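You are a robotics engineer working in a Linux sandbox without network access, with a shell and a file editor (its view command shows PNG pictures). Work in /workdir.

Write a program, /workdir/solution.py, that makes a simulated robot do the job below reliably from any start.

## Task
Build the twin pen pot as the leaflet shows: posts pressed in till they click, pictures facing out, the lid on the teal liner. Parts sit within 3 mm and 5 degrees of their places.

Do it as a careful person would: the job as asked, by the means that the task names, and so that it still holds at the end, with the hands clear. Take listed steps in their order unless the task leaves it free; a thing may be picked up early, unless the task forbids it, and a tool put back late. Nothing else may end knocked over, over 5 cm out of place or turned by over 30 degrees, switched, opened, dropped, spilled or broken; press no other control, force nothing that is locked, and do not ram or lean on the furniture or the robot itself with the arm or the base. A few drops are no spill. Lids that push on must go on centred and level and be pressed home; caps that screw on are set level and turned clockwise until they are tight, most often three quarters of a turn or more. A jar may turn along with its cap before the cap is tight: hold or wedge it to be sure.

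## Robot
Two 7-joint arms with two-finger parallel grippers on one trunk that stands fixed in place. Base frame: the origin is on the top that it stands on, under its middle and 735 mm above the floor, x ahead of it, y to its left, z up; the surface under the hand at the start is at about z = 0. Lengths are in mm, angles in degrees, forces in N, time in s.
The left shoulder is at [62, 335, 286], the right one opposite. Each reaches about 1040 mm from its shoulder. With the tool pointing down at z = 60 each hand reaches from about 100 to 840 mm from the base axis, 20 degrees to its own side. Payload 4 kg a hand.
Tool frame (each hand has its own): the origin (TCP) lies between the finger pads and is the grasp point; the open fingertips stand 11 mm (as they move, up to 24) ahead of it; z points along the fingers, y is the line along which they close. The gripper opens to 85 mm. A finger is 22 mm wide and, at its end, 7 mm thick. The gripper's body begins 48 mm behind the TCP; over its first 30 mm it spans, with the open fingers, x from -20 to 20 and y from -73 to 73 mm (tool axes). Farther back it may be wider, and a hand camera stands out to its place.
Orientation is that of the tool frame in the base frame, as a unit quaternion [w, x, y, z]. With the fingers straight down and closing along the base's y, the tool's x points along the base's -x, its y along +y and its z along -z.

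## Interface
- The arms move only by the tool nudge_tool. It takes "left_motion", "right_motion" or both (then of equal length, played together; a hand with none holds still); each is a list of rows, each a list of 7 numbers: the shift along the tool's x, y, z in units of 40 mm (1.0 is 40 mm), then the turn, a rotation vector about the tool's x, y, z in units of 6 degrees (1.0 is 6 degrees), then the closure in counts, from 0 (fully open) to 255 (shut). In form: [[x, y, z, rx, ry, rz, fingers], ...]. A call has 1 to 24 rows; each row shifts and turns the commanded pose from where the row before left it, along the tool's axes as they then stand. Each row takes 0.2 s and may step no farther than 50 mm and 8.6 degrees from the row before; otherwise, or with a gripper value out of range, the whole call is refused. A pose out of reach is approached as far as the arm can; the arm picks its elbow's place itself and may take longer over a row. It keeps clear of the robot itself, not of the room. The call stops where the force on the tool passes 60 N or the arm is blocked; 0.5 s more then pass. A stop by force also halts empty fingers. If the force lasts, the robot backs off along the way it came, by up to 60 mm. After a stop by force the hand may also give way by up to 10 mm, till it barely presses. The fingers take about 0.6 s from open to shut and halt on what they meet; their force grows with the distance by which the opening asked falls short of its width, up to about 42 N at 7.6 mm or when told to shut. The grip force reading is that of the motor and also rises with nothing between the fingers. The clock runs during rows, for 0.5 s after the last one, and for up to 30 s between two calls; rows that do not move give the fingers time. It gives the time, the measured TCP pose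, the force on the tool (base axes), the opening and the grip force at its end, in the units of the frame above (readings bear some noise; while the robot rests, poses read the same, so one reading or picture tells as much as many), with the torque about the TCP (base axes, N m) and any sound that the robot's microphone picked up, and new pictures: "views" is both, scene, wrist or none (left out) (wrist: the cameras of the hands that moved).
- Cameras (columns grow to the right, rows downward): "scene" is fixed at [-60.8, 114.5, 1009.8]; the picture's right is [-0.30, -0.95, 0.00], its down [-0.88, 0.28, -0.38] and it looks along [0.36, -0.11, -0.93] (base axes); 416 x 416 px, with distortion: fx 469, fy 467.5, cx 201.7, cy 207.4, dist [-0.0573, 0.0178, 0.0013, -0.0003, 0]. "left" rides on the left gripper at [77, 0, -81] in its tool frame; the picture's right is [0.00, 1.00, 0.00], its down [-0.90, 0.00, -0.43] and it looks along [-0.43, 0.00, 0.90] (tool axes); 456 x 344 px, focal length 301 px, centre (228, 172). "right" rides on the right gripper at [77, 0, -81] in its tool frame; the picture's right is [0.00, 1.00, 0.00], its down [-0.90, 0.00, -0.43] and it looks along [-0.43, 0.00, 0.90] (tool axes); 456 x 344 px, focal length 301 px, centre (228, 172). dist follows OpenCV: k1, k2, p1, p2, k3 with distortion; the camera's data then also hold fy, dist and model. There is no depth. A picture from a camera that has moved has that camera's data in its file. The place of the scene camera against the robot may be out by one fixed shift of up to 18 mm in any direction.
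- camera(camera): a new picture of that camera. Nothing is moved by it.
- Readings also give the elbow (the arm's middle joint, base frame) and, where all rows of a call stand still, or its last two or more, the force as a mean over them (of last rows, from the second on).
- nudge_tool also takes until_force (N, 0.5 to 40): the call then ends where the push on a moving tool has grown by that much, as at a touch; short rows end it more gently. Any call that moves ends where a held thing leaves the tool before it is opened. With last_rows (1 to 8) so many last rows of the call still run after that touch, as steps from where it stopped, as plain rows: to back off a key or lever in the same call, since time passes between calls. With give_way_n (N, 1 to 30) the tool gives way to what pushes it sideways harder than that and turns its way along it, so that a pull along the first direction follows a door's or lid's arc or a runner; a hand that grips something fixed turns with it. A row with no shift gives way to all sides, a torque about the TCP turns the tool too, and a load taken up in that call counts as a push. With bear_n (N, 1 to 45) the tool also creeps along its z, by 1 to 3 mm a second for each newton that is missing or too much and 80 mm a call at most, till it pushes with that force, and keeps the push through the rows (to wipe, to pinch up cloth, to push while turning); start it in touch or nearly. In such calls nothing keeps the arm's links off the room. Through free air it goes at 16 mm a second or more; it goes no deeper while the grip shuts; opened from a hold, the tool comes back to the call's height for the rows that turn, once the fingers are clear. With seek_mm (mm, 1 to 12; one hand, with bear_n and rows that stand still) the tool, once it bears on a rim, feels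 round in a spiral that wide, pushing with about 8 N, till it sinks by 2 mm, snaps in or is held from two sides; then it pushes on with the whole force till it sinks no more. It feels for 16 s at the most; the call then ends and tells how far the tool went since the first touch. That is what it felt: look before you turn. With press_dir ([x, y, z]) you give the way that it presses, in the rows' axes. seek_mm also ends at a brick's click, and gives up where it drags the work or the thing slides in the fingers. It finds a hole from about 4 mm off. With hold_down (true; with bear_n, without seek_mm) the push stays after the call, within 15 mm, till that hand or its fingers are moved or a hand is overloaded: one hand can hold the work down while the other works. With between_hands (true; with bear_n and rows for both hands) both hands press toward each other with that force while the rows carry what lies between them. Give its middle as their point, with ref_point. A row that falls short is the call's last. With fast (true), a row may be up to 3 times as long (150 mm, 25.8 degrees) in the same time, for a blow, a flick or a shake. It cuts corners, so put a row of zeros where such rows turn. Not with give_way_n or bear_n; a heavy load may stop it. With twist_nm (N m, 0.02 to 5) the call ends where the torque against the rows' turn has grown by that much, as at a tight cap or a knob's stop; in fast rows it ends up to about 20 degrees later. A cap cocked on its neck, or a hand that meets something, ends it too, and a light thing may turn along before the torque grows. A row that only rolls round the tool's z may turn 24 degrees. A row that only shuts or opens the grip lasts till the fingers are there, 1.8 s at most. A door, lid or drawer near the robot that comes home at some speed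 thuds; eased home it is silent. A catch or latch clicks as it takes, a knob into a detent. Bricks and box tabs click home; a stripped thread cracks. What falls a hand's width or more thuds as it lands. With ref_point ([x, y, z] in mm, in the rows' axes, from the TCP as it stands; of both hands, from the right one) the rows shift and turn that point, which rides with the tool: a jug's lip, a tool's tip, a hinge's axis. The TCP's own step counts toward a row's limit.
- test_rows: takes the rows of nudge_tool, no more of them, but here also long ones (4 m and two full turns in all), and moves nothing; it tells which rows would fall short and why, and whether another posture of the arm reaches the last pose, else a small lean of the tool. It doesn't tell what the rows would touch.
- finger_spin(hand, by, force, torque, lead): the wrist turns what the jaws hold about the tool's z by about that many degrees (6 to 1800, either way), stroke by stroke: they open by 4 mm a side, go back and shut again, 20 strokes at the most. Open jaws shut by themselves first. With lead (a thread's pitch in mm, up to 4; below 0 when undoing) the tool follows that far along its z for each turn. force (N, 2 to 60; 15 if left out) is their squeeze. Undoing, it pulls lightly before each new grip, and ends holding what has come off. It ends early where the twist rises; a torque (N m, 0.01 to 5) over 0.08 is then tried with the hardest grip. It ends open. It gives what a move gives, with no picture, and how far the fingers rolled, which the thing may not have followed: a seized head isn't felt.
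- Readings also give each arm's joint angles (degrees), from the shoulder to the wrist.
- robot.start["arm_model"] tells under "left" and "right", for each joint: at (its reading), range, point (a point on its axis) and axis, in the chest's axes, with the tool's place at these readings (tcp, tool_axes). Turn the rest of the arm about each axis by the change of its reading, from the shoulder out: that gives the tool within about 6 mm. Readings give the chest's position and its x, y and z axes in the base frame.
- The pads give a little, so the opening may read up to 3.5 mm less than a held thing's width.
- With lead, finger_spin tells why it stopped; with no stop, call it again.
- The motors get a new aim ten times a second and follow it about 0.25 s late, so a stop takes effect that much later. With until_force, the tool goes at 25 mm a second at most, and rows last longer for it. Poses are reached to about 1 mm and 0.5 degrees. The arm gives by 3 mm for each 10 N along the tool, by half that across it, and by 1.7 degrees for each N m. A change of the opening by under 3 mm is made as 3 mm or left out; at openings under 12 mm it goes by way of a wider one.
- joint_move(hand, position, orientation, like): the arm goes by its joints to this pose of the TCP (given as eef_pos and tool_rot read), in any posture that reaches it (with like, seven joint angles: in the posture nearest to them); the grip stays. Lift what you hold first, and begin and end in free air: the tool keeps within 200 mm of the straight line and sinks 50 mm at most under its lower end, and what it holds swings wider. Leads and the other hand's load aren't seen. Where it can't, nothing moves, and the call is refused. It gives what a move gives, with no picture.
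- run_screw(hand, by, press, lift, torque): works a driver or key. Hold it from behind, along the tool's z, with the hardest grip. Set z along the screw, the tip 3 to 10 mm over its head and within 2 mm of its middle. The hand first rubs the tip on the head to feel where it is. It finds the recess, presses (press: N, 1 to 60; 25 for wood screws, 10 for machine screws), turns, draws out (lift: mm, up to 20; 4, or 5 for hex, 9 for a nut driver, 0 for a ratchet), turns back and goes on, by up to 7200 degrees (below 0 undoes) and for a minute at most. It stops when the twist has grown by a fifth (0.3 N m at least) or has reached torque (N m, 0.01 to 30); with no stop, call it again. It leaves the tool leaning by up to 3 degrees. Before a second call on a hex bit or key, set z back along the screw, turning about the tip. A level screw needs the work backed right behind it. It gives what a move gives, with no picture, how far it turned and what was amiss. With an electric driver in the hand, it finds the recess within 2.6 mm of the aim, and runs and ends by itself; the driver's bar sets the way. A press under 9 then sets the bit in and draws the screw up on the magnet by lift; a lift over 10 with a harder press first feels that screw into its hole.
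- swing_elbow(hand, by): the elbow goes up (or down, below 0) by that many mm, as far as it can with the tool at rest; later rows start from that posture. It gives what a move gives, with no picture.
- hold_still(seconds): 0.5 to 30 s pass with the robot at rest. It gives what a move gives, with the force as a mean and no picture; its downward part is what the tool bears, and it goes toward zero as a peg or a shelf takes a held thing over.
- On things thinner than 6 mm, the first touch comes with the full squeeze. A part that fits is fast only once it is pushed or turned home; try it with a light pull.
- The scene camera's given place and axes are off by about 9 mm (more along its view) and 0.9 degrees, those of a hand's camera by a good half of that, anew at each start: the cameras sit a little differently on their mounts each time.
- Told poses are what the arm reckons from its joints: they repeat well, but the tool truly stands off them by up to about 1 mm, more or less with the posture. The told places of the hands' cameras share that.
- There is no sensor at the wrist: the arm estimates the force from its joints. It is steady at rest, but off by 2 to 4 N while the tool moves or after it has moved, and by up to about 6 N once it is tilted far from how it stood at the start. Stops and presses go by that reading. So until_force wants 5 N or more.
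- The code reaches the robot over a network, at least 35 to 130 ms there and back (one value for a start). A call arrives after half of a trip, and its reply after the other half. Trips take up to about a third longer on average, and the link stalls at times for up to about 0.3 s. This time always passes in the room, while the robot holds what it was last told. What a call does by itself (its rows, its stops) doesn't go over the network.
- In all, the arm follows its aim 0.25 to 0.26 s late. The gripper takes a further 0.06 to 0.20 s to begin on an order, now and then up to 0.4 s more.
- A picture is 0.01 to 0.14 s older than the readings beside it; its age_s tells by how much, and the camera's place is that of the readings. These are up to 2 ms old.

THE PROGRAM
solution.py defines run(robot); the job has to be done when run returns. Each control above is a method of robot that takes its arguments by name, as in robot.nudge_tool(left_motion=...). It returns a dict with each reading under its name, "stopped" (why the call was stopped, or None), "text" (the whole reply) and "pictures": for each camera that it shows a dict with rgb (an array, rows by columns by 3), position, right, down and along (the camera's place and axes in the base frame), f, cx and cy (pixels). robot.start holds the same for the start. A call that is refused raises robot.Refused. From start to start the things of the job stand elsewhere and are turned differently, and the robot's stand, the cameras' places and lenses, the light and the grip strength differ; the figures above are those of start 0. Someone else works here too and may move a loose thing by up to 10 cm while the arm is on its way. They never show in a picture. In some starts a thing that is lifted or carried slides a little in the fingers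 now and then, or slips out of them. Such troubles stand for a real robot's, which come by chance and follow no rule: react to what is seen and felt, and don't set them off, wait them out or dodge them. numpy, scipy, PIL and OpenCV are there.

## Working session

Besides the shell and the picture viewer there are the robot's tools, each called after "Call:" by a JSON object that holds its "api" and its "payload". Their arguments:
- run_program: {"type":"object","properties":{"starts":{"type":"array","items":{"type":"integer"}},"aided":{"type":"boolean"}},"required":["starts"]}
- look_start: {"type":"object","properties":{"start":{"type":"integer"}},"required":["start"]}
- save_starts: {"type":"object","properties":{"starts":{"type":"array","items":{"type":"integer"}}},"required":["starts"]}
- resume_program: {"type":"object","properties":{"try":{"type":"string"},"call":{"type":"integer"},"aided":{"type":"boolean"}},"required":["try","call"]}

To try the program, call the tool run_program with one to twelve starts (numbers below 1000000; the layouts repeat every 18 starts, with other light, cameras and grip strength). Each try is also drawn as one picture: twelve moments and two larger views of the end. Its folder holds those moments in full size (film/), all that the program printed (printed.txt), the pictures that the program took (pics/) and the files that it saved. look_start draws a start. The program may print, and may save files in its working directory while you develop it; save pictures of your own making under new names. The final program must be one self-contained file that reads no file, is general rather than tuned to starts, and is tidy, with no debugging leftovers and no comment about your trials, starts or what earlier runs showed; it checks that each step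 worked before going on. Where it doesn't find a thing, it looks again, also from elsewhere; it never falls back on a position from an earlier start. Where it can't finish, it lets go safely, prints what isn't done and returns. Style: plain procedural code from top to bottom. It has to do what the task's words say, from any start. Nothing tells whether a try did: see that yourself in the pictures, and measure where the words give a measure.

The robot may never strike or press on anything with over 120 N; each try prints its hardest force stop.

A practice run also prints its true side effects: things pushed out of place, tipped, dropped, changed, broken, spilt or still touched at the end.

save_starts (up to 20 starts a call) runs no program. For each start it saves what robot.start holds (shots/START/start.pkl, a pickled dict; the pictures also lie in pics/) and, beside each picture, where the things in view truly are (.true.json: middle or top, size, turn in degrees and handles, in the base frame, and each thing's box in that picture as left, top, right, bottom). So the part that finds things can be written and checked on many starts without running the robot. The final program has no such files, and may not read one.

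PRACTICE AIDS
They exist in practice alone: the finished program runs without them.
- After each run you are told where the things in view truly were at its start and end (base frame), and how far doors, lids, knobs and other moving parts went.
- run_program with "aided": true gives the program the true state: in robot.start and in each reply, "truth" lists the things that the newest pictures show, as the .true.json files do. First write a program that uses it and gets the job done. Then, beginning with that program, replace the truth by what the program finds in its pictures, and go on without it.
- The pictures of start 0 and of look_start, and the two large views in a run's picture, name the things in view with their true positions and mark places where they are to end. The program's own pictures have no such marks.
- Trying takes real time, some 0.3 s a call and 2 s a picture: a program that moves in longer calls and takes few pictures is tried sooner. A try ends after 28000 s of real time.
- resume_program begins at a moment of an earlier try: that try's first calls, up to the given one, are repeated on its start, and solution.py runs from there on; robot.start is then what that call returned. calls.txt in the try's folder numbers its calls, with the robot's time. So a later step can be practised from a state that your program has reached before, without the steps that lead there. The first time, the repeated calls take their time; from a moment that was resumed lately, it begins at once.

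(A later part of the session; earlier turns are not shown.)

```bash
cd /workdir && head -c 29000 src/g_job.py
```

```text
# ---------------------------------------------------------------- taking a part

STANDOFF = 45


def holding_of(part, square, width, depth, lean=0, shift=0):
    """The tool's pose on a part: square to it but for a lean, with the fingertips that deep along it."""
    middle = apply(inv(square), part["middle"])
    pads = levels_of(part, inv(square))[0] + depth - finger_reach(width) + PAD - abs(lean) / 8
    return square @ at(middle[0] + shift, middle[1], pads) @ pitched(lean) @ at(z=-PAD)


def load_of(hand, kind, pose, holding, width, depth):
    return dict(hand=hand, kind=kind, part=KIT[kind], tool=pose @ holding, grasp=inv(holding), width=width,
                depth=depth, doubt=0.3 if tilt_of(pose) > 1 else 0, place=None)


def hover_of(job, tool):
    return raised(tool @ at(z=-STANDOFF), job["skyline"] + 47)


def access(job, hand, tool, width, things):
    """How easily and with how much room a hand gets to a pose: 0 if it doesn't, 3 at best."""
    ease = min(ease_of(job, hand, raised(tool, level)) for level in (0, job["skyline"] + 120))
    if ease <= 0 or tilt_of(tool @ DOWN) > 60 or apply(tool, (0, 0, -WRIST))[0] > WORK_AREA[1, 0] + 50:
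        return 0
    back = tool @ at(z=-STANDOFF)
    room = min(clearance(pose, width + 14, things) for pose in (tool, tool @ at(z=-20), back, at(z=30) @ back))
    return ease + min(room / 4, 2) if room > 0.5 else 0


def plan_grasp(job, kind, pose, place):
    """Chooses the hand and the way round that it takes a part by its top and sets it in. Gives the load to be."""
    part, things = KIT[kind], all_things(job, pose)
    width, turns = part["width"], range(0, 360, part["repeat"])
    for depth in np.linspace(part["depth"], 6, 3):
        options = [(0, None)]
        for hand, lean in itertools.product(SIDE, (0, -8, 8)):
            holding = holding_of(part, DOWN, width, depth, lean)
            takes, puts = ({yaw: end @ at(yaw=yaw) @ holding for yaw in turns} for end in (pose, job["plinth"] @ place))
            taking, putting = ({yaw: access(job, hand, tools[yaw], width, things) for yaw in turns} for tools in (takes, puts))
            for take, put in itertools.product(turns, turns):
                if taking[take] and putting[put] and (kind != "picture panel" or put == take):
                    stances = np.array([stance_of(job, hand, tool) for tool in (job["aim"][hand], takes[take], puts[put])])
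                    effort = abs(np.diff(stances[:, 6])).sum() / 500 + norm(stances[1, :3] - stances[0, :3]) / 1000
                    load = load_of(hand, kind, pose @ at(yaw=take), holding, width, depth)
                    options.append((3 + taking[take] + putting[put] - effort - abs(lean) / 20,
                                    dict(load, place=place @ at(yaw=put))))
        if options[1:]:
            return max(options, key=lambda option: option[0])[1]
    return None


def ways_to_pass(load):
    """The poses, in the frame of a held part, in which the other hand has room to take it by its top."""
    part, giver = load["part"], (hand_shape(load["width"] + 14), inv(load["grasp"]))
    holding = holding_of(part, DOWN, part["width"], part["depth"])
    flips = (0, 180) if load["kind"] in ("pink panel", "top frame") else (0,)
    tools = [turned(part, at(yaw=yaw), (0, flip, 0)) @ holding for yaw in range(0, 360, part["repeat"]) for flip in flips]
    return [tool for tool in tools if (load["grasp"] @ tool)[2, 2] < 0.4
            and min(clearance(tool @ at(z=-back), part["width"] + 14, [giver]) for back in (0, 25, 50)) > 3]


def plan_any_grasp(job, kind, pose):
    """Chooses a grasp for a part that can't be taken by its top. Gives the load to be."""
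    part, things = KIT[kind], all_things(job, pose)
    options = [(0, None)]
    for turn, depth, lean, shift in itertools.product(Rotation.create_group("O").as_rotvec(degrees=True),
                                                      (32, 14, 5), (0, -15, 15), (0, -15, 15)):
        square = pose_of(turn=turn)
        length, width, height = abs(np.ptp(part["bounds"], axis=0) @ square[:3, :3]).round()
        holding = holding_of(part, square, width, depth, lean, shift)
        for hand in SIDE if width < 71 and depth < height + 12 else ():
            merit = access(job, hand, pose @ holding, width, things)
            if merit:
                load = load_of(hand, kind, pose, holding, width, depth)
                merit += 1 + 3 * bool(ways_to_pass(load)) + min(depth, height) / 10 - (abs(lean) + abs(shift)) / 30
                options.append((merit, load))
    return max(options, key=lambda option: option[0])[1]


def side_station(job, hand):
    """Where a hand stands to see from the side what the other one holds over the pot."""
    return aimed_at(job, hand, apply(job["plinth"], (0, 0, 85)), 390, 180 + 54 * SIDE[hand], -40)


def make_room(job, load):
    """Parks the other hand, unless it stands well away at its station and is needed there."""
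    helper = other_hand(load["hand"])
    standing_by = "panel" in load["kind"] and apart(job["aim"][helper], side_station(job, helper))[0] < 20
    if not standing_by or norm((job["aim"][helper] - load["tool"])[:2, 3]) < 350:
        park(job, helper)


def sight(job, view, kind, pose):
    """Looks for a loose part near where it was last seen. Gives its pose or None."""
    part, guess = KIT[kind], pose
    if tilt_of(pose) < 1:
        guess = search(job, [view], part, at(z=pose[2, 3]), around(pose, 8))[0][1]
    found, share = refine(job, [view], part, guess, STANDING, all_things(job, pose),
                          pivot=at(*apply(guess, part["middle"])))
    if share < 0.55:
        return None
    return min((found @ at(yaw=yaw) for yaw in range(0, 360, part["repeat"])), key=lambda p: apart(p, pose)[1])


def read_panel(job, load, pose):
    """Looks at one face of a standing picture panel. Gives its pose with the picture on its +y face, or None."""
    aside = pose[:3, 1] * (-75 if pose[0, 1] > 0 else 75)
    view = look(job, load["hand"], over_top(job, load["hand"], at(*aside[:2], 30) @ hover_of(job, load["tool"])))
    found = sight(job, view, "picture panel", pose)
    return None if found is None else picture_forward(job, [view], found)


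def holds(job, load):
    if job["closure"][load["hand"]] < 255 or not -2 < opening_now(job, load["hand"]) - load["width"] < 2.5:
        job["loads"].pop(load["hand"], None)
    return load["hand"] in job["loads"]


def close_on(job, load):
    """Goes in from the standoff and grips. Tells whether the part is held; if not, the hand is back out."""
    hand, tool = load["hand"], load["tool"]
    if move(job, hand, [tool @ at(z=-STANDOFF)], 20) and move(job, hand, [tool], 5, until_force=7):
        grip(job, hand, 0)
        job["loads"][hand] = load
        if holds(job, load):
            miss = inv(tool_now(job, hand)) @ tool
            load["grasp"] = at(miss[0, 3], 0, miss[2, 3]) @ pitched(turn_of(miss)[1]) @ load["grasp"]
            return True
    let_go(job, load)
    return False


def let_go(job, load):
    """Opens a hand and draws it back along its fingers."""
    hand = load["hand"]
    grip(job, hand, load["width"] + 12)
    job["loads"].pop(hand, None)
    move(job, hand, [job["aim"][hand] @ at(z=-STANDOFF)], 15)


def take(job, kind, place):
    """Grips the next loose part of a kind. Gives the load, or None if the part wasn't there to take."""
    stock, hover = job["loose"][kind], None
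    for looks in range(4):
        load = plan_grasp(job, kind, stock[0], place) or plan_any_grasp(job, kind, stock[0])
        if not load:
            raise RuntimeError(f"the {kind} lies where the fingers can't get at it")
        hand = job["busy"] = load["hand"]
        hover = hover_of(job, load["tool"])
        if looks == 3 or looks and max(apart(job["aim"][hand], hover)) < 6:
            break
        make_room(job, load)
        job["closure"][hand] = closure_for(load["width"] + 14)
        if kind == "picture panel" and not looks and tilt_of(stock[0]) < 1:
            stock[0] = read_panel(job, load, stock[0])
        else:
            stock[0] = sight(job, look(job, hand, over_top(job, hand, hover)), kind, stock[0])
        if stock[0] is None:
            break
    seen = stock.pop(0) is not None and max(apart(job["aim"][hand], hover)) < 6
    return load if seen and close_on(job, load) else None


def set_down(job, load):
    """Puts the held part down square on a free spot of the mat."""
    hand, part, grasp = load["hand"], load["part"], load["grasp"]
    square = DOWN @ np.round(pose_of(turn=turn_of(grasp)))
    spot, things = free_spot(job) @ at(z=-levels_of(part, square)[0]), all_things(job)[:-1]
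    poses = [spot @ at(yaw=yaw) @ square for yaw in range(0, 360, 30)]
    tool = max(poses, key=lambda pose: min(20 * ease_of(job, hand, pose @ inv(grasp)),
                                           clearance(pose @ inv(grasp), load["width"] + 14, things),
                                           *[gap_between((part, pose), thing) for thing in things])) @ inv(grasp)
    park(job, other_hand(hand))
    move(job, hand, over_top(job, hand, at(z=25) @ tool), 30)
    move(job, hand, [at(z=-12) @ tool], 2, until_force=6)
    move(job, hand, [at(z=1) @ job["aim"][hand]], 2)
    let_go(job, load)


def looks_hollow(job, view, pose):
    """Whether a view of a liner's top shows its rim, brighter than the inside."""
    spots = [[(x * size, y * size, 88) for x, y in itertools.product((-1, -0.5, 0, 0.5, 1), repeat=2)
              if max(abs(x), abs(y)) == 1] for size in (22, 18)]
    light = np.log(sample(view["image"], project(view, camera_of(job, view), apply(pose, spots))).sum(2) + 12)
    return np.mean(light[0] - light[1]) > 0.1


def plan_meeting(job, load):
    """The poses of the giving and the taking hand for passing a part over, or None."""
    giver, taker = load["hand"], other_hand(load["hand"])
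    spot = raised(free_spot(job), job["skyline"] + 130)
    options = [(0, None)]
    for way, lean, yaw in itertools.product(ways_to_pass(load), (30, 45, 60, 75, 90), range(0, 360, 90)):
        give = spot @ pose_of(turn=(-SIDE[giver] * lean, 0, 0)) @ at(yaw=yaw) @ DOWN
        get = give @ load["grasp"] @ way
        ease = min(ease_of(job, hand, tool @ at(z=-back)) for hand, tool in ((giver, give), (taker, get)) for back in (0, 100))
        if ease > 0 and get[1, 2] * SIDE[giver] > 0.4 and get[2, 2] < 0.1:
            crosswise = abs(give[:3, 1] @ get[:3, 1]) < 0.5
            options.append((3 + ease + crosswise - max(tilt_of(give @ DOWN), tilt_of(get @ DOWN)) / 45, (give, get)))
    return max(options, key=lambda option: option[0])[1]


def hand_over(job, load, place):
    """Passes a part that is held by its side to the other hand, which takes it by its top. Gives the new load."""
    giver, taker, kind, part = load["hand"], other_hand(load["hand"]), load["kind"], load["part"]
    holding = holding_of(part, DOWN, part["width"], part["depth"])
    move(job, giver, [at(z=16) @ job["aim"][giver]], 6)
    for _ in range(3):
        meeting = plan_meeting(job, load)
        if not meeting or not holds(job, load):
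            break
        park(job, taker)
        way = inv(meeting[0] @ load["grasp"]) @ meeting[1]
        views = [look(job, giver, over_top(job, giver, meeting[0]))]
        if not holds(job, load):
            break
        load["grasp"] = grasp_seen(job, views, load)
        pose, fingers = views[0]["tool"] @ load["grasp"], [(hand_shape(load["width"]), views[0]["tool"])]
        job["closure"][taker] = closure_for(part["width"] + 14)
        aside = at(*meeting[0][:3, 2] * 75 * (kind == "picture panel"))
        views.append(look(job, taker, [aside @ pose @ way @ at(z=-back) for back in (140, 70)]))
        upright = picture_forward(job, views, pose) if kind == "picture panel" else pose
        if "liner" in kind and not looks_hollow(job, views[1], refine(job, views[1:], part, pose, [2] * 6, fingers)[0]):
            upright = turned(part, pose, (0, 180, 0))
        load["grasp"] = inv(views[0]["tool"]) @ upright
        if apart(upright, pose)[1] > 90:
            move(job, taker, [job["aim"][taker] @ at(z=-70)])
            continue
        view = look(job, taker, [pose @ way @ at(z=-STANDOFF)])
        tool = refine(job, [view], part, pose, [1, 2, 1, 1, 0.2, 2], fingers, pivot=pose @ way)[0] @ way
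        turns = [turn_of(way @ inv(holding))[2]] if kind == "picture panel" else range(0, 360, part["repeat"])
        taken = dict(load_of(taker, kind, tool @ inv(holding), holding, part["width"], part["depth"]),
                     place=max((place @ at(yaw=yaw) for yaw in turns),
                               key=lambda put: access(job, taker, job["plinth"] @ put @ holding, part["width"], all_things(job))))
        if close_on(job, taken):
            let_go(job, load)
            move(job, giver, [job["aim"][giver] @ at(z=-70)])
            park(job, giver)
            job["busy"] = taker
            return taken
        move(job, taker, [job["aim"][taker] @ at(z=-70)])
    return None


# ---------------------------------------------------------------- setting a part in

HOVER = 3
SUPPORTS = {"post": ["plinth"], "pink panel": ["post"], "picture panel": ["post"], "top frame": ["plinth", "post"],
            "teal liner": ["top frame"], "red liner": ["top frame"], "lid": ["teal liner"]}
PROBES = [(0, 0), (0, 0), (0.7, 0), (-0.7, 0), (0, 0.6), (0, -0.6), (1.4, 0), (-1.4, 0), (2.2, 0), (-2.2, 0)]


def side_view(job, load, held):
    """The other hand's picture of the load, with its camera placed by the pot."""
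    helper = other_hand(load["hand"])
    station = side_station(job, helper)
    job["closure"][helper] = 0
    view = look(job, helper, [station if apart(job["aim"][helper], station)[0] > 20 else job["aim"][helper]])
    view["told"] = job["plinth"] @ inv(pot_seen(job, [view], job["plinth"], held)[0]) @ view["told"]
    return view


def measure(job, load, view):
    """Finds the held part and its seat in a view, and so the tool's pose with the part home."""
    held = [(load["part"], view["tool"] @ load["grasp"]), (dict(solids=view["fingers"]), view["tool"])]
    if not holds(job, load) or not track_pot(job, view, held):
        return False
    views = [view, side_view(job, load, held)] if "panel" in load["kind"] or load["doubt"] else [view]
    load["grasp"] = grasp_seen(job, views, load, held[1:])
    held[0] = (load["part"], view["tool"] @ load["grasp"])
    support = refine(job, [view], pot_shape(job, SUPPORTS[load["kind"]]), job["plinth"],
                     [0.7, 0.7, 0.05, 0.001, 0.001, 1], loose_things(job) + held, (3, 1.5))[0]
    load["home"] = support @ load["place"] @ inv(load["grasp"])
    return True


def carry(job, load):
    """Lifts the part out and brings it high over its seat. Tells whether it got there."""
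    hand = load["hand"]
    move(job, hand, [at(z=16) @ job["aim"][hand]], 6)
    for again in (False, True):
        if not holds(job, load):
            break
        if again:
            find_pot(job, other_hand(hand))
        way = over_top(job, hand, job["plinth"] @ load["place"] @ inv(load["grasp"]))
        if measure(job, load, look(job, hand, way[:2])):
            return True
    return False


def short_of_home(job, load):
    return tool_now(job, load["hand"])[2, 3] - load["home"][2, 3]


def line_up(job, load):
    """Brings the part just over the mouth of its seat. Tells whether a picture shows it there."""
    hand = load["hand"]
    lift = at(z=load["part"]["travel"] + HOVER)
    if short_of_home(job, load) > lift[2, 3] + 10:
        move(job, hand, [raised(load["home"], job["aim"][hand][2, 3] - 5), at(z=1) @ lift @ load["home"]], 5, until_force=8)
    for allowed in (1, 1, 1, 2):
        view = look(job, hand, [lift @ load["home"]], settle=True)
        if not measure(job, load, view):
            break
        if max(apart(view["tool"], lift @ load["home"])) < allowed:
            return True
    return False


def lower_in(job, load, offset):
    """Lowers the part into its seat with a slight circling. Tells how far short of home it stopped."""
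    travel, home = load["part"]["travel"], load["home"] @ at(*offset)
    heights = travel + np.array([2.5, 1.8, 1.2, 0.7, 0.3, -0.1, -0.5, -0.9, -1.4, -2, -3])
    path = [at(0.4 * np.cos(2.2 * k), 0.4 * np.sin(2.2 * k), z) @ home for k, z in enumerate(heights)]
    rest = np.r_[np.linspace(heights[-1], 2, int(travel / 4.5) + 1)[1:], np.arange(1, -3.1, -1)]
    drive(job, load["hand"], path + [at(z=z) @ home for z in rest], until_force=6)
    return short_of_home(job, load)


def press(job, hand, force):
    """Pushes straight down until the force has grown by about that much, and eases off again."""
    move(job, hand, [at(z=-3 - 0.36 * force) @ job["aim"][hand]], 1.2, until_force=min(force, 40))
    move(job, hand, [raised(job["aim"][hand], tool_now(job, hand)[2, 3])], 6)


def awaits_click(job, kind):
    return kind == "post" and not any("snap" in text or "click" in text for text in job["heard"])


def push_through(job, load):
    """Pushes a part that has entered a tight seat on, with up to 40 N."""
    hand = load["hand"]
    move(job, hand, [at(z=-short_of_home(job, load)) @ job["aim"][hand]], 3, until_force=40)
    if short_of_home(job, load) > 1.5 and job["reply"][hand + "_contact_force"][2] < 35:
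        press(job, hand, 40 - job["reply"][hand + "_contact_force"][2])
    return short_of_home(job, load)


def insert(job, load):
    """Sets the held part into its seat. Tells whether it went in."""
    hand, part = load["hand"], load["part"]
    for offset in PROBES:
        if not line_up(job, load):
            break
        short = lower_in(job, load, offset)
        if 2 < short < part["travel"] - 1.8:
            short = push_through(job, load)
        if short < min(part["travel"] / 2, 4):
            return True
        move(job, hand, [raised(job["aim"][hand], load["home"][2, 3] + part["travel"] + HOVER)], 8)
        load["doubt"] = 0.3
    return False


def tamp(job, kind, place):
    """Presses a part that sits in its seat home with the fingertips. Tells whether it is felt to be home."""
    part, opening = KIT[kind], 38 if "liner" in kind else 0
    load = plan_grasp(job, kind, job["plinth"] @ place, place)
    if not load:
        return False
    hand = job["busy"] = load["hand"]
    load["home"] = job["plinth"] @ load["place"] @ at(z=part["bounds"][1, 2] + finger_reach(opening)) @ DOWN
    over = at(z=part["travel"] + 10) @ load["home"]
    park(job, other_hand(hand))
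    move(job, hand, over_top(job, hand, over)[:2])
    grip(job, hand, opening)
    move(job, hand, [over], 20)
    move(job, hand, [at(z=-0.6 * part["push"]) @ load["home"]], 3, until_force=40)
    short = short_of_home(job, load)
    move(job, hand, [at(z=30) @ job["aim"][hand]], 10)
    return abs(short) < 2.2


def press_home(job, load, place):
    """Presses the part home and lets go of it. Tells whether it is felt to be home."""
    hand, kind = load["hand"], load["kind"]
    press(job, hand, load["part"]["push"])
    if awaits_click(job, kind):
        press(job, hand, 38)
    sure = abs(short_of_home(job, load)) < 1.5 and not awaits_click(job, kind)
    let_go(job, load)
    return sure or tamp(job, kind, place)


def in_seat(job, kind, place, pose):
    """Whether a loose part has entered its seat, the right way round."""
    turns = [0] if kind == "picture panel" else range(0, 360, KIT[kind]["repeat"])
    offset = inv(job["plinth"] @ place) @ pose
    return (norm(offset[:2, 3]) < 2 and offset[2, 3] < KIT[kind]["travel"] - 2
            and min(apart(offset, at(yaw=yaw))[1] for yaw in turns) < 4)


def in_place(job, kind, place):
    """Whether a picture, taken with the hand clear of it, shows the part at its place in the pot."""
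    hand, part = job["busy"], KIT[kind]
    view = look(job, hand, [at(z=25) @ job["aim"][hand]])
    return (track_pot(job, view, [(part, job["plinth"] @ place)])
            and refine(job, [view], part, job["plinth"] @ place, [0.4] * 6, all_things(job), (2, 1.5))[1] > 0.5)


def fit_part(job, kind, place):
    """Fetches a part and sets it in, looking for it again whenever it gets lost on the way."""
    stock = job["loose"][kind]
    job["heard"] = []
    for attempt in range(7):
        straighten_arms(job)
        if attempt or not stock:
            locate(job, kind, place, job["spot"])
        if in_seat(job, kind, place, stock[0]):
            stock.pop(0)
            home = tamp(job, kind, place)
        else:
            load = take(job, kind, place)
            if load and load["place"] is None:
                load = hand_over(job, load, place)
            home = load and carry(job, load) and insert(job, load) and press_home(job, load, place)
        if home and in_place(job, kind, place):
            return
        empty_hands(job)
        job["spot"] = job["aim"][job["busy"]][:3, 3]
        move(job, job["busy"], [at(z=40) @ job["aim"][job["busy"]]], 20)
    raise RuntimeError(f"the {kind} won't go in")


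def straighten_arms(job):
    """Resets an arm whose elbow has wandered far to the side."""
    for hand in SIDE:
        if abs(job["reply"][hand + "_joint angles"][2]) > 60:
            park(job, hand)
            unwind(job, hand)


def empty_hands(job):
    for load in list(job["loads"].values()):
        if holds(job, load):
            set_down(job, load)


def build(job):
    for hand in SIDE:
        unwind(job, hand)
    take_stock(job, get_bearings(job), dict(STEPS))
    note_stands(job)
    for kind, place in STEPS:
        note_skyline(job)
        fit_part(job, kind, place)
        job["built"].append((kind, place))
        if awaits_click(job, kind):
            print("Not sure: a post is down in its hole, but no click was heard")


def run(robot):
    start = robot.start
    joints = {hand: np.array(start["arm_model"][hand]["point"]) + start["chest position"] for hand in SIDE}
    job = dict(robot=robot, reply=start, heard=[], built=[], loose={}, loads={}, stands=[], skyline=100,
               spot=WORK_AREA.mean(0), shoulder={hand: joints[hand][1] for hand in SIDE},
               arm=norm(np.diff(joints["left"][[1, 3, 5]], axis=0), axis=1),
               aim={hand: tool_pose(start, hand) for hand in SIDE},
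               closure={hand: 0 for hand in SIDE},
               eye={hand: inv(tool_pose(start, hand)) @ view_of(start, hand)["told"] for hand in SIDE},
               mount={hand: at() for hand in SIDE})
    try:
        build(job)
    except (RuntimeError, robot.Refused) as trouble:
        print(f"Not done: {trouble}. Still to set in:", ", ".join(kind for kind, _ in STEPS[len(job["built"]):]))
        empty_hands(job)
    for hand in SIDE:
        park(job, hand)
```

```bash
cd /workdir && tail -c +29001 src/g_job.py; cat mk.sh dev/wrap.py dev/ed.py
```

```text
#!/bin/bash
# mk.sh [final | extra.py]
cd /workdir; cat src/*.py > solution.py
if [ "$1" != final ]; then cat dev/wrap.py $1 >> solution.py; fi
python3 -c "import runpy; runpy.run_path('solution.py')" && wc -l solution.py


# ======== practice wrapper ========
import pickle as _pk, types as _ty, time as _tm, traceback as _tb, copy as _cp
_LOG = []; _J = {}; _CALLS = []
def _fmt(v):
    if isinstance(v, np.ndarray) and v.shape == (4, 4):
        return '[' + ' '.join('%.2f' % x for x in v[:3, 3]) + '|' + ' '.join('%.1f' % x for x in Rotation.from_matrix(v[:3, :3]).as_euler('xyz', degrees=True)) + ']'
    if isinstance(v, (float, np.floating)): return '%.2f' % v
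        if 'grasp' in v and 'kind' in v: return '<%s %s G%s%s>' % (v['kind'], v['hand'], _fmt(DOWN @ v['grasp']) + ' tool' + _fmt(v['tool']), ' home' + _fmt(v['home']) if 'home' in v else '')
        if 'image' in v: return 'v%s' % v.get('n')
        return v.get('colour', '') if 'points' in v else ''
    if isinstance(v, (list, tuple)): return '(' + ','.join(_fmt(x) for x in v[:8]) + ')'
    return str(v)
def _state():
    j = _J['job']
    return _cp.deepcopy({k: v for k, v in j.items() if k not in ('robot', 'reply', 'views')})
def _trace(name, nargs, depth=[0]):
    f = globals().get(name)
    if f is None: return
    def g(*a, **k):
        if a and isinstance(a[0], dict) and 'mount' in a[0]: _J['job'] = a[0]
        if name == 'fit_part': print('== call', len(_LOG), 't', a[0]['reply']['time'], a[1], _fmt(a[2]))
        if name in ('fit_part', 'measure', 'sight', 'in_place', 'locate', 'take', 'hand_over', 'looks_hollow', 'tamp', 'set_down', 'check_pot'):
            _CALLS.append((name, len(_LOG), _state(), [x['n'] if isinstance(x, dict) and 'image' in x else {q: w for q, w in x.items() if q not in ('part', 'view')} if isinstance(x, dict) else x for x in a[1:]]))
        depth[0] += 1
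        if name in ('grasp_seen', 'find_stray', 'spot_plinth'): _J['quiet'] = True
        try: r = f(*a, **k)
        finally: depth[0] -= 1
        if name in ('grasp_seen', 'find_stray', 'spot_plinth'): _J['quiet'] = False
        if name == 'refine' and _J.get('quiet'): return r
        print(' ' * depth[0] + '#%d' % len(_LOG), name, *[_fmt(x) for x in a[1:1 + nargs]], '->', _fmt(r), flush=True)
        return r
    globals()[name] = g
for _n, _k in dict(fit_part=1, grasp_seen=0, spot_plinth=0, find_stray=1, locate=3, calibrate=1, refine=2, plan_grasp=0, plan_any_grasp=0, take=1, close_on=0, measure=2, lower_in=0, push_through=0, press=2, picture_forward=2, sight=2, short_of_home=0, carry=0, insert=0, in_place=1, hand_over=1, plan_meeting=0, looks_hollow=1, find_pot=0, tamp=1, set_down=1, press_home=0, line_up=0, unwind=1, drag_clear=1, check_pot=0).items(): _trace(_n, _k)
_view_of = view_of
def view_of(reply, hand): return dict(_view_of(reply, hand), n=len(_LOG))
_run = run
def run(robot):
    rec = _ty.SimpleNamespace(start=robot.start, Refused=robot.Refused)
    def wrap(name):
        def call(**k):
            r = getattr(robot, name)(**k); _LOG.append((name, k, r))
            extra = [l[:90] for l in r['text'].split('\n') if not l.startswith(('left', 'right', 'chest', 'time', 'truth', 'pictures'))]
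            h = 'left' if 'left_motion' in k or k.get('hand') == 'left' else 'right'
            if extra and 'time' in r: print('      !', len(_LOG), r['time'], h, r[h + '_eef_pos'], 'F', r[h + '_contact_force'], 'w', r[h + '_gripper_width'], extra)
            return r
        return call
    for n in ('nudge_tool', 'camera', 'joint_move', 'test_rows', 'hold_still', 'swing_elbow'): setattr(rec, n, wrap(n))
    t0 = _tm.time()
    try:
        globals().get('_custom', _run)(rec)
        if len(_J['job']['built']) < 17:
            rec.hold_still(seconds=1); rec.camera(camera='scene'); rec.camera(camera='left'); rec.camera(camera='right')
    except Exception: _tb.print_exc()
    _pk.dump(dict(start=robot.start, log=_LOG, calls=_CALLS, job=_state()), open('log.pkl', 'wb'))
    print(' ' * 2400)
    print('END built', len(_J['job']['built']), 'real %.0f s cpu %.0f' % (_tm.time() - t0, _tm.process_time()), {h: _fmt(m) for h, m in _J['job']['mount'].items()})
import re,glob
def rep(old,new,count=1):
    hits=[f for f in glob.glob('/workdir/src/*.py') if old in open(f).read()]
    assert len(hits)==1,(hits,old)
    s=open(hits[0]).read(); assert s.count(old)==count,(s.count(old),old)
    open(hits[0],'w').write(s.replace(old,new))
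def fun(name,new):
    """replace whole top-level function"""
    for f in glob.glob('/workdir/src/*.py'):
        s=open(f).read()
        m=re.search(r'^def '+name+r'\(.*?(?=^\S|\Z)',s,re.S|re.M)
        if m:
            open(f,'w').write(s[:m.start()]+(new.strip('\n')+'\n\n\n' if new.strip() else '')+s[m.end():]); return
    raise KeyError(name)
```

```bash
cd /workdir && ls; ls dev; ls -d tries/* 2>/dev/null | tail -30; cat dev/rig_lay.py dev/brief.py dev/calls.py dev/lib.py
```

```text
dev
mk.sh
pics
runs
shots
solution.py
src
src_v1
src_v2
start0
D0.pkl
base.py
brief.py
cal0.py
calls.py
drops
drops.py
ed.py
geo.py
hands.py
lib.py
m1.py
m2.py
meas
meas.py
mkdrops.py
mkloc.py
mkmeas.py
mont.py
phys.py
rig_lay.py
rig_views.py
slides.py
state.py
t1.py
t2.py
t_grasp.py
t_grasp.sh
t_slide.py
t_stray.py
trueslide.py
wrap.py

# rig: lets parts fall over on the free spot and has them picked up and handed over
def _custom(robot):
    seed = int(robot.start['pictures']['left']['rgb'].sum()) % 100000
    rng = np.random.default_rng(seed)
    def build(job):
        for hand in SIDE: unwind(job, hand)
        take_stock(job, get_bearings(job), dict(STEPS)); note_stands(job)
        for i in [0, int(rng.choice([6, 9, 9, 14, 15]))]:
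            kind, place = STEPS[i]
            load = take(job, kind, place); hand = load['hand']
            move(job, hand, [at(z=16) @ job['aim'][hand]], 6)
            goals = [free_spot(job) @ at(-30, -5, 100, rng.uniform(0, 360)) @ pose_of(turn=(35, 0, 0)) @ DOWN for _ in range(5)]
            move(job, hand, over_top(job, hand, at(z=30 * ('liner' in kind)) @ max(goals, key=lambda g: ease_of(job, hand, g))))
            let_go(job, load)
            job['spot'] = job['aim'][hand][:3, 3]
            locate(job, kind, place, job['spot'])
            if kind == 'post':
                fit_part(job, kind, place); job['built'].append((kind, place)); note_skyline(job)
                job['built'].pop(); print('TAMP', tamp(job, kind, place)); job['built'].append((kind, place))
                continue
            load = take(job, kind, place)
            if load and load['place'] is None: load = hand_over(job, load, place)
            if load: carry(job, load)
            empty_hands(job)
    globals()['build'] = build
    _run(robot)
import sys,re
for run in sys.argv[1:]:
    print('#####',run); out=''
    for l in open(f'/workdir/runs/{run}/printed.txt'):
        if l.startswith('=='):
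            print(out); p=l.split(); out=f'{p[2]} t{float(p[4]):.0f} {p[5]}:'
        m=re.search(r'#\d+ (lower_in|push_through|sight|take|in_place|locate|hand_over|find_pot|tamp|carry|insert|set_down|close_on|line_up|drag_clear|check_pot).* -> (.*)',l)
        if m:
            if m[1] in('lower_in','push_through'): out+=' %s%s'%(m[1][0],m[2])
            elif m[2].strip() in('None','False') and m[1] not in ('locate','set_down','find_pot','drag_clear'): out+=' %s:NO'%m[1]
            elif m[1] in ('tamp','locate','hand_over','find_pot','set_down','drag_clear'): out+=' '+m[1].upper()
            elif m[1]=='take': out+=' '+('L' if 'left' in m[2] else 'R')
        if '!' in l[:8]:
            for h in re.findall(r"heard: ([^']*)",l): out+=' <%s>'%h
            if 'left the tool' in l: out+=' <LEFT#%s>'%l.split()[1]
            elif 'stopped' in l and 'as much as' not in l: out+=' <STOP#%s>'%l.split()[1]
        if l.startswith(('Not','NOT','Traceback')): out+=' | '+l.strip()
    print(out)
exec(open('/workdir/dev/lib.py').read())
import sys
D=pickle.load(open(f'runs/{sys.argv[1]}/log.pkl','rb')); log=D['log']; name=sys.argv[4] if len(sys.argv)>4 else None
for n in range(int(sys.argv[2]),int(sys.argv[3])+1):
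    f,k,r=log[n-1]
    if 'time' not in r: continue
    h='left' if 'left_motion' in k or k.get('hand')=='left' else 'right'; T=tool_pose(r,h)
    tr=sorted([t for t in r.get('truth',[]) if name and name in t['name']],key=lambda t:norm(t['centre']-T[:3,3]))[:1] if r.get('pictures') else []
    print(n,r['time'],h[0],len(k.get(h+'_motion',[])),fmt(T),'F',r[h+'_contact_force'],'w',r[h+'_gripper_width'],(r['stopped'] or '')[:30],[(t['centre'],t['yaw'],t['tilt']) for t in tr])
import glob,pickle,time
for _f in sorted(glob.glob('/workdir/src/*.py')): exec(compile(open(_f).read(),_f,'exec'))
np.set_printoptions(precision=2,suppress=True,linewidth=170)
def old_view(p,hand='right'):
    r=dict(p['reply']); r['pictures']={hand:p}; return view_of(r,hand)
def fmt(T): return '['+' '.join('%.2f'%x for x in T[:3,3])+' | '+' '.join('%.1f'%x for x in Rotation.from_matrix(T[:3,:3]).as_euler('xyz',degrees=True))+']'
def draw(job,view,things,sc=2,others=(),fingers=False,gain=1.3):
    im=cv2.resize(np.clip(view['image'][:,:,::-1]*gain,0,255).astype(np.uint8),None,fx=sc,fy=sc,interpolation=cv2.INTER_CUBIC)
    for i,(k,T) in enumerate(things):
        keep=visible(job,view,k,T,list(others)+things[:i]+things[i+1:])
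        for u in project(view,camera_of(job,view),apply(T,k['points'][keep])):
            x,y=((u+.5)*sc).astype(int); im[y,x]=(0,255,0)
    if fingers:
        m=cv2.resize(free_of_fingers(job,view),None,fx=sc,fy=sc).astype(np.uint8)
        cv2.drawContours(im,cv2.findContours(m,cv2.RETR_LIST,cv2.CHAIN_APPROX_NONE)[0],-1,(0,0,255),1)
    return im
def sheet(ims,cols,name='pics/a.png'):
    ims=list(ims)
    while len(ims)%cols: ims.append(ims[0]*0)
    cv2.imwrite('/workdir/'+name,np.vstack([np.hstack(ims[i:i+cols]) for i in range(0,len(ims),cols)]))
```

```bash
cd /workdir && ls runs | tail -8; grep -n "hand_over\|close_on\|plan_meeting\|grasp_seen\|refine" runs/014_start0/printed.txt | cut -c1-230 | sed -n 1,60p
```

```text
013_start8
013_start9
014_start0
014_start1
014_start2
014_start3
014_start5
014_start6
4: #6 refine (v6) brown -> ([303.86 104.71 43.18|0.2 -0.1 0.1],0.98)
5: #7 refine (v7) brown -> ([311.12 101.89 46.61|-0.1 -0.3 0.0],0.99)
6: #8 refine (v8) brown -> ([319.25 99.77 42.81|-0.2 -0.1 0.1],0.98)
7: #9 refine (v9) brown -> ([312.95 94.67 46.19|-0.1 0.1 0.0],0.99)
10: #14 refine (v14) brown -> ([310.57 101.98 33.52|0.1 0.0 -0.1],0.96)
11: #15 refine (v15) brown -> ([307.83 100.01 32.41|0.3 0.1 -0.2],0.99)
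12: #16 refine (v16) brown -> ([306.95 96.95 33.67|-0.0 0.1 -0.2],0.96)
13: #17 refine (v17) brown -> ([310.52 95.86 32.44|-0.0 0.1 -0.1],0.99)
16:  #18 refine (v18) wood -> ([279.86 328.95 21.21|0.1 0.0 -0.2],0.95)
19: #21 close_on -> True
30:   #38 refine (v38) wood -> ([347.65 -57.57 16.12|-75.7 89.0 -47.3],0.95)
34:  #41 close_on -> True
36:  #42 plan_meeting -> ([389.31 -48.00 227.07|180.0 45.0 90.0],[389.31 -86.06 227.03|-135.2 0.0 -0.0])
37:  #44 grasp_seen -> [36.42 0.02 27.64|-176.6 -89.2 176.7]
38:  #46 refine (v46) wood -> ([388.80 -40.96 182.27|1.5 45.0 -87.7],0.91)
40:  #50 close_on -> False
41:  #51 plan_meeting -> ([389.31 -48.00 227.07|180.0 45.0 90.0],[389.28 -85.69 226.86|-135.8 -0.1 -0.0])
42:  #53 grasp_seen -> [36.49 0.09 27.92|-173.5 -89.1 173.5]
43:  #55 refine (v55) wood -> ([389.74 -37.64 180.91|1.4 45.5 -87.9],0.92)
45:  #59 close_on -> False
46:  #60 plan_meeting -> ([389.31 -48.00 227.07|180.0 45.0 90.0],[389.34 -85.70 226.74|-135.9 -0.1 0.0])
47:  #62 grasp_seen -> [36.23 0.12 27.74|-168.2 -89.0 168.3]
48:  #64 refine (v64) wood -> ([388.38 -38.72 179.99|1.4 45.8 -87.8],0.91)
50:  #68 close_on -> False
51: #69 hand_over <post left G[-36.23 0.12 -27.74|11.8 89.0 11.7] tool[378.14 -40.60 43.19|-179.1 0.2 -151.6]> -> None
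59:   #89 refine (v89) wood -> ([389.55 -43.78 16.93|109.4 -89.6 -109.2],0.98)
63:  #92 close_on -> True
65:  #93 plan_meeting -> ([389.31 -48.00 227.07|-180.0 -45.0 -90.0],[389.31 -86.53 227.90|-135.0 0.0 0.0])
66:  #95 grasp_seen -> [-36.96 0.14 26.97|46.8 89.5 46.8]
67:  #97 refine (v97) wood -> ([387.96 -41.67 182.63|-1.1 -44.4 91.4],0.92)
69:  #101 close_on -> False
70:  #102 plan_meeting -> ([389.31 -48.00 227.07|-180.0 -45.0 -90.0],[389.24 -85.67 226.12|-134.7 -0.2 0.3])
71:  #104 grasp_seen -> [-37.13 0.10 27.26|35.5 89.3 35.3]
72:  #106 refine (v106) wood -> ([388.02 -39.51 180.23|-0.3 -45.4 90.7],0.95)
74:  #110 close_on -> False
75:  #111 plan_meeting -> ([389.31 -48.00 227.07|-180.0 -45.0 -90.0],[389.39 -85.96 225.59|-134.4 -0.2 0.4])
76:  #113 grasp_seen -> [-37.18 -0.21 27.15|37.0 89.2 36.8]
77:  #115 refine (v115) wood -> ([389.56 -37.84 179.21|-0.4 -45.3 91.2],0.58)
79:  #119 close_on -> False
80: #120 hand_over <post left G[37.18 -0.21 -27.15|-143.0 -89.2 143.2] tool[354.49 -44.06 43.77|179.6 0.1 -179.8]> -> None
88:   #139 refine (v139) wood -> ([388.11 -42.94 17.08|-90.1 0.2 90.1],0.97)
92:  #142 close_on -> True
94:  #143 plan_meeting -> ([389.31 -48.00 227.07|180.0 45.0 90.0],[389.31 -86.92 228.21|-135.3 -0.0 0.0])
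95:  #145 grasp_seen -> [34.99 0.03 28.26|90.8 -0.2 -89.9]
96:  #147 refine (v147) wood -> ([388.06 -42.69 183.28|-45.0 1.8 -178.4],0.93)
97:  #150 close_on -> True
98: #154 hand_over <post left G[-34.99 0.03 -28.26|-89.2 0.2 -90.1] tool[353.06 -42.90 43.93|179.8 -0.1 0.1]> -> <post right G[0.78 0.00 -65.49|0.0 -0.0 0.0] tool[387.86 -87.22 227.74|-135.0 -1.8 1.6]>
99:   #157 refine (v157)  -> ([309.61 97.71 35.70|0.0 0.0 0.5],0.99)
100:   #158 refine (v158)  -> ([309.42 98.26 34.12|0.0 0.0 0.1],0.97)
101:   #158 grasp_seen -> [0.04 0.41 69.43|179.7 0.1 -179.1]
102:   #158 refine (v157)  -> ([309.61 97.70 35.70|0.0 0.0 0.5],0.99)
106:    #160 refine (v160)  -> ([309.92 97.90 35.77|-0.0 0.0 0.5],0.99)
107:    #161 refine (v161)  -> ([309.51 98.30 34.20|0.0 0.0 0.1],0.98)
108:    #161 grasp_seen -> [0.10 0.15 69.28|179.6 -0.1 -179.4]
109:    #161 refine (v160)  -> ([309.92 97.90 35.77|-0.0 0.0 0.5],0.99)
111:    #162 refine (v162)  -> ([310.08 97.81 36.01|-0.0 0.0 0.5],0.99)
112:    #163 refine (v163)  -> ([309.59 98.38 34.26|-0.0 0.0 0.1],0.98)
113:    #163 grasp_seen -> [-0.29 0.52 69.27|179.8 -0.0 -179.7]
114:    #163 refine (v162)  -> ([310.08 97.81 36.01|-0.0 0.0 0.5],0.99)
125:  #169 refine (v169)  -> ([309.71 97.56 35.48|-0.0 0.0 0.5],0.99)
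```

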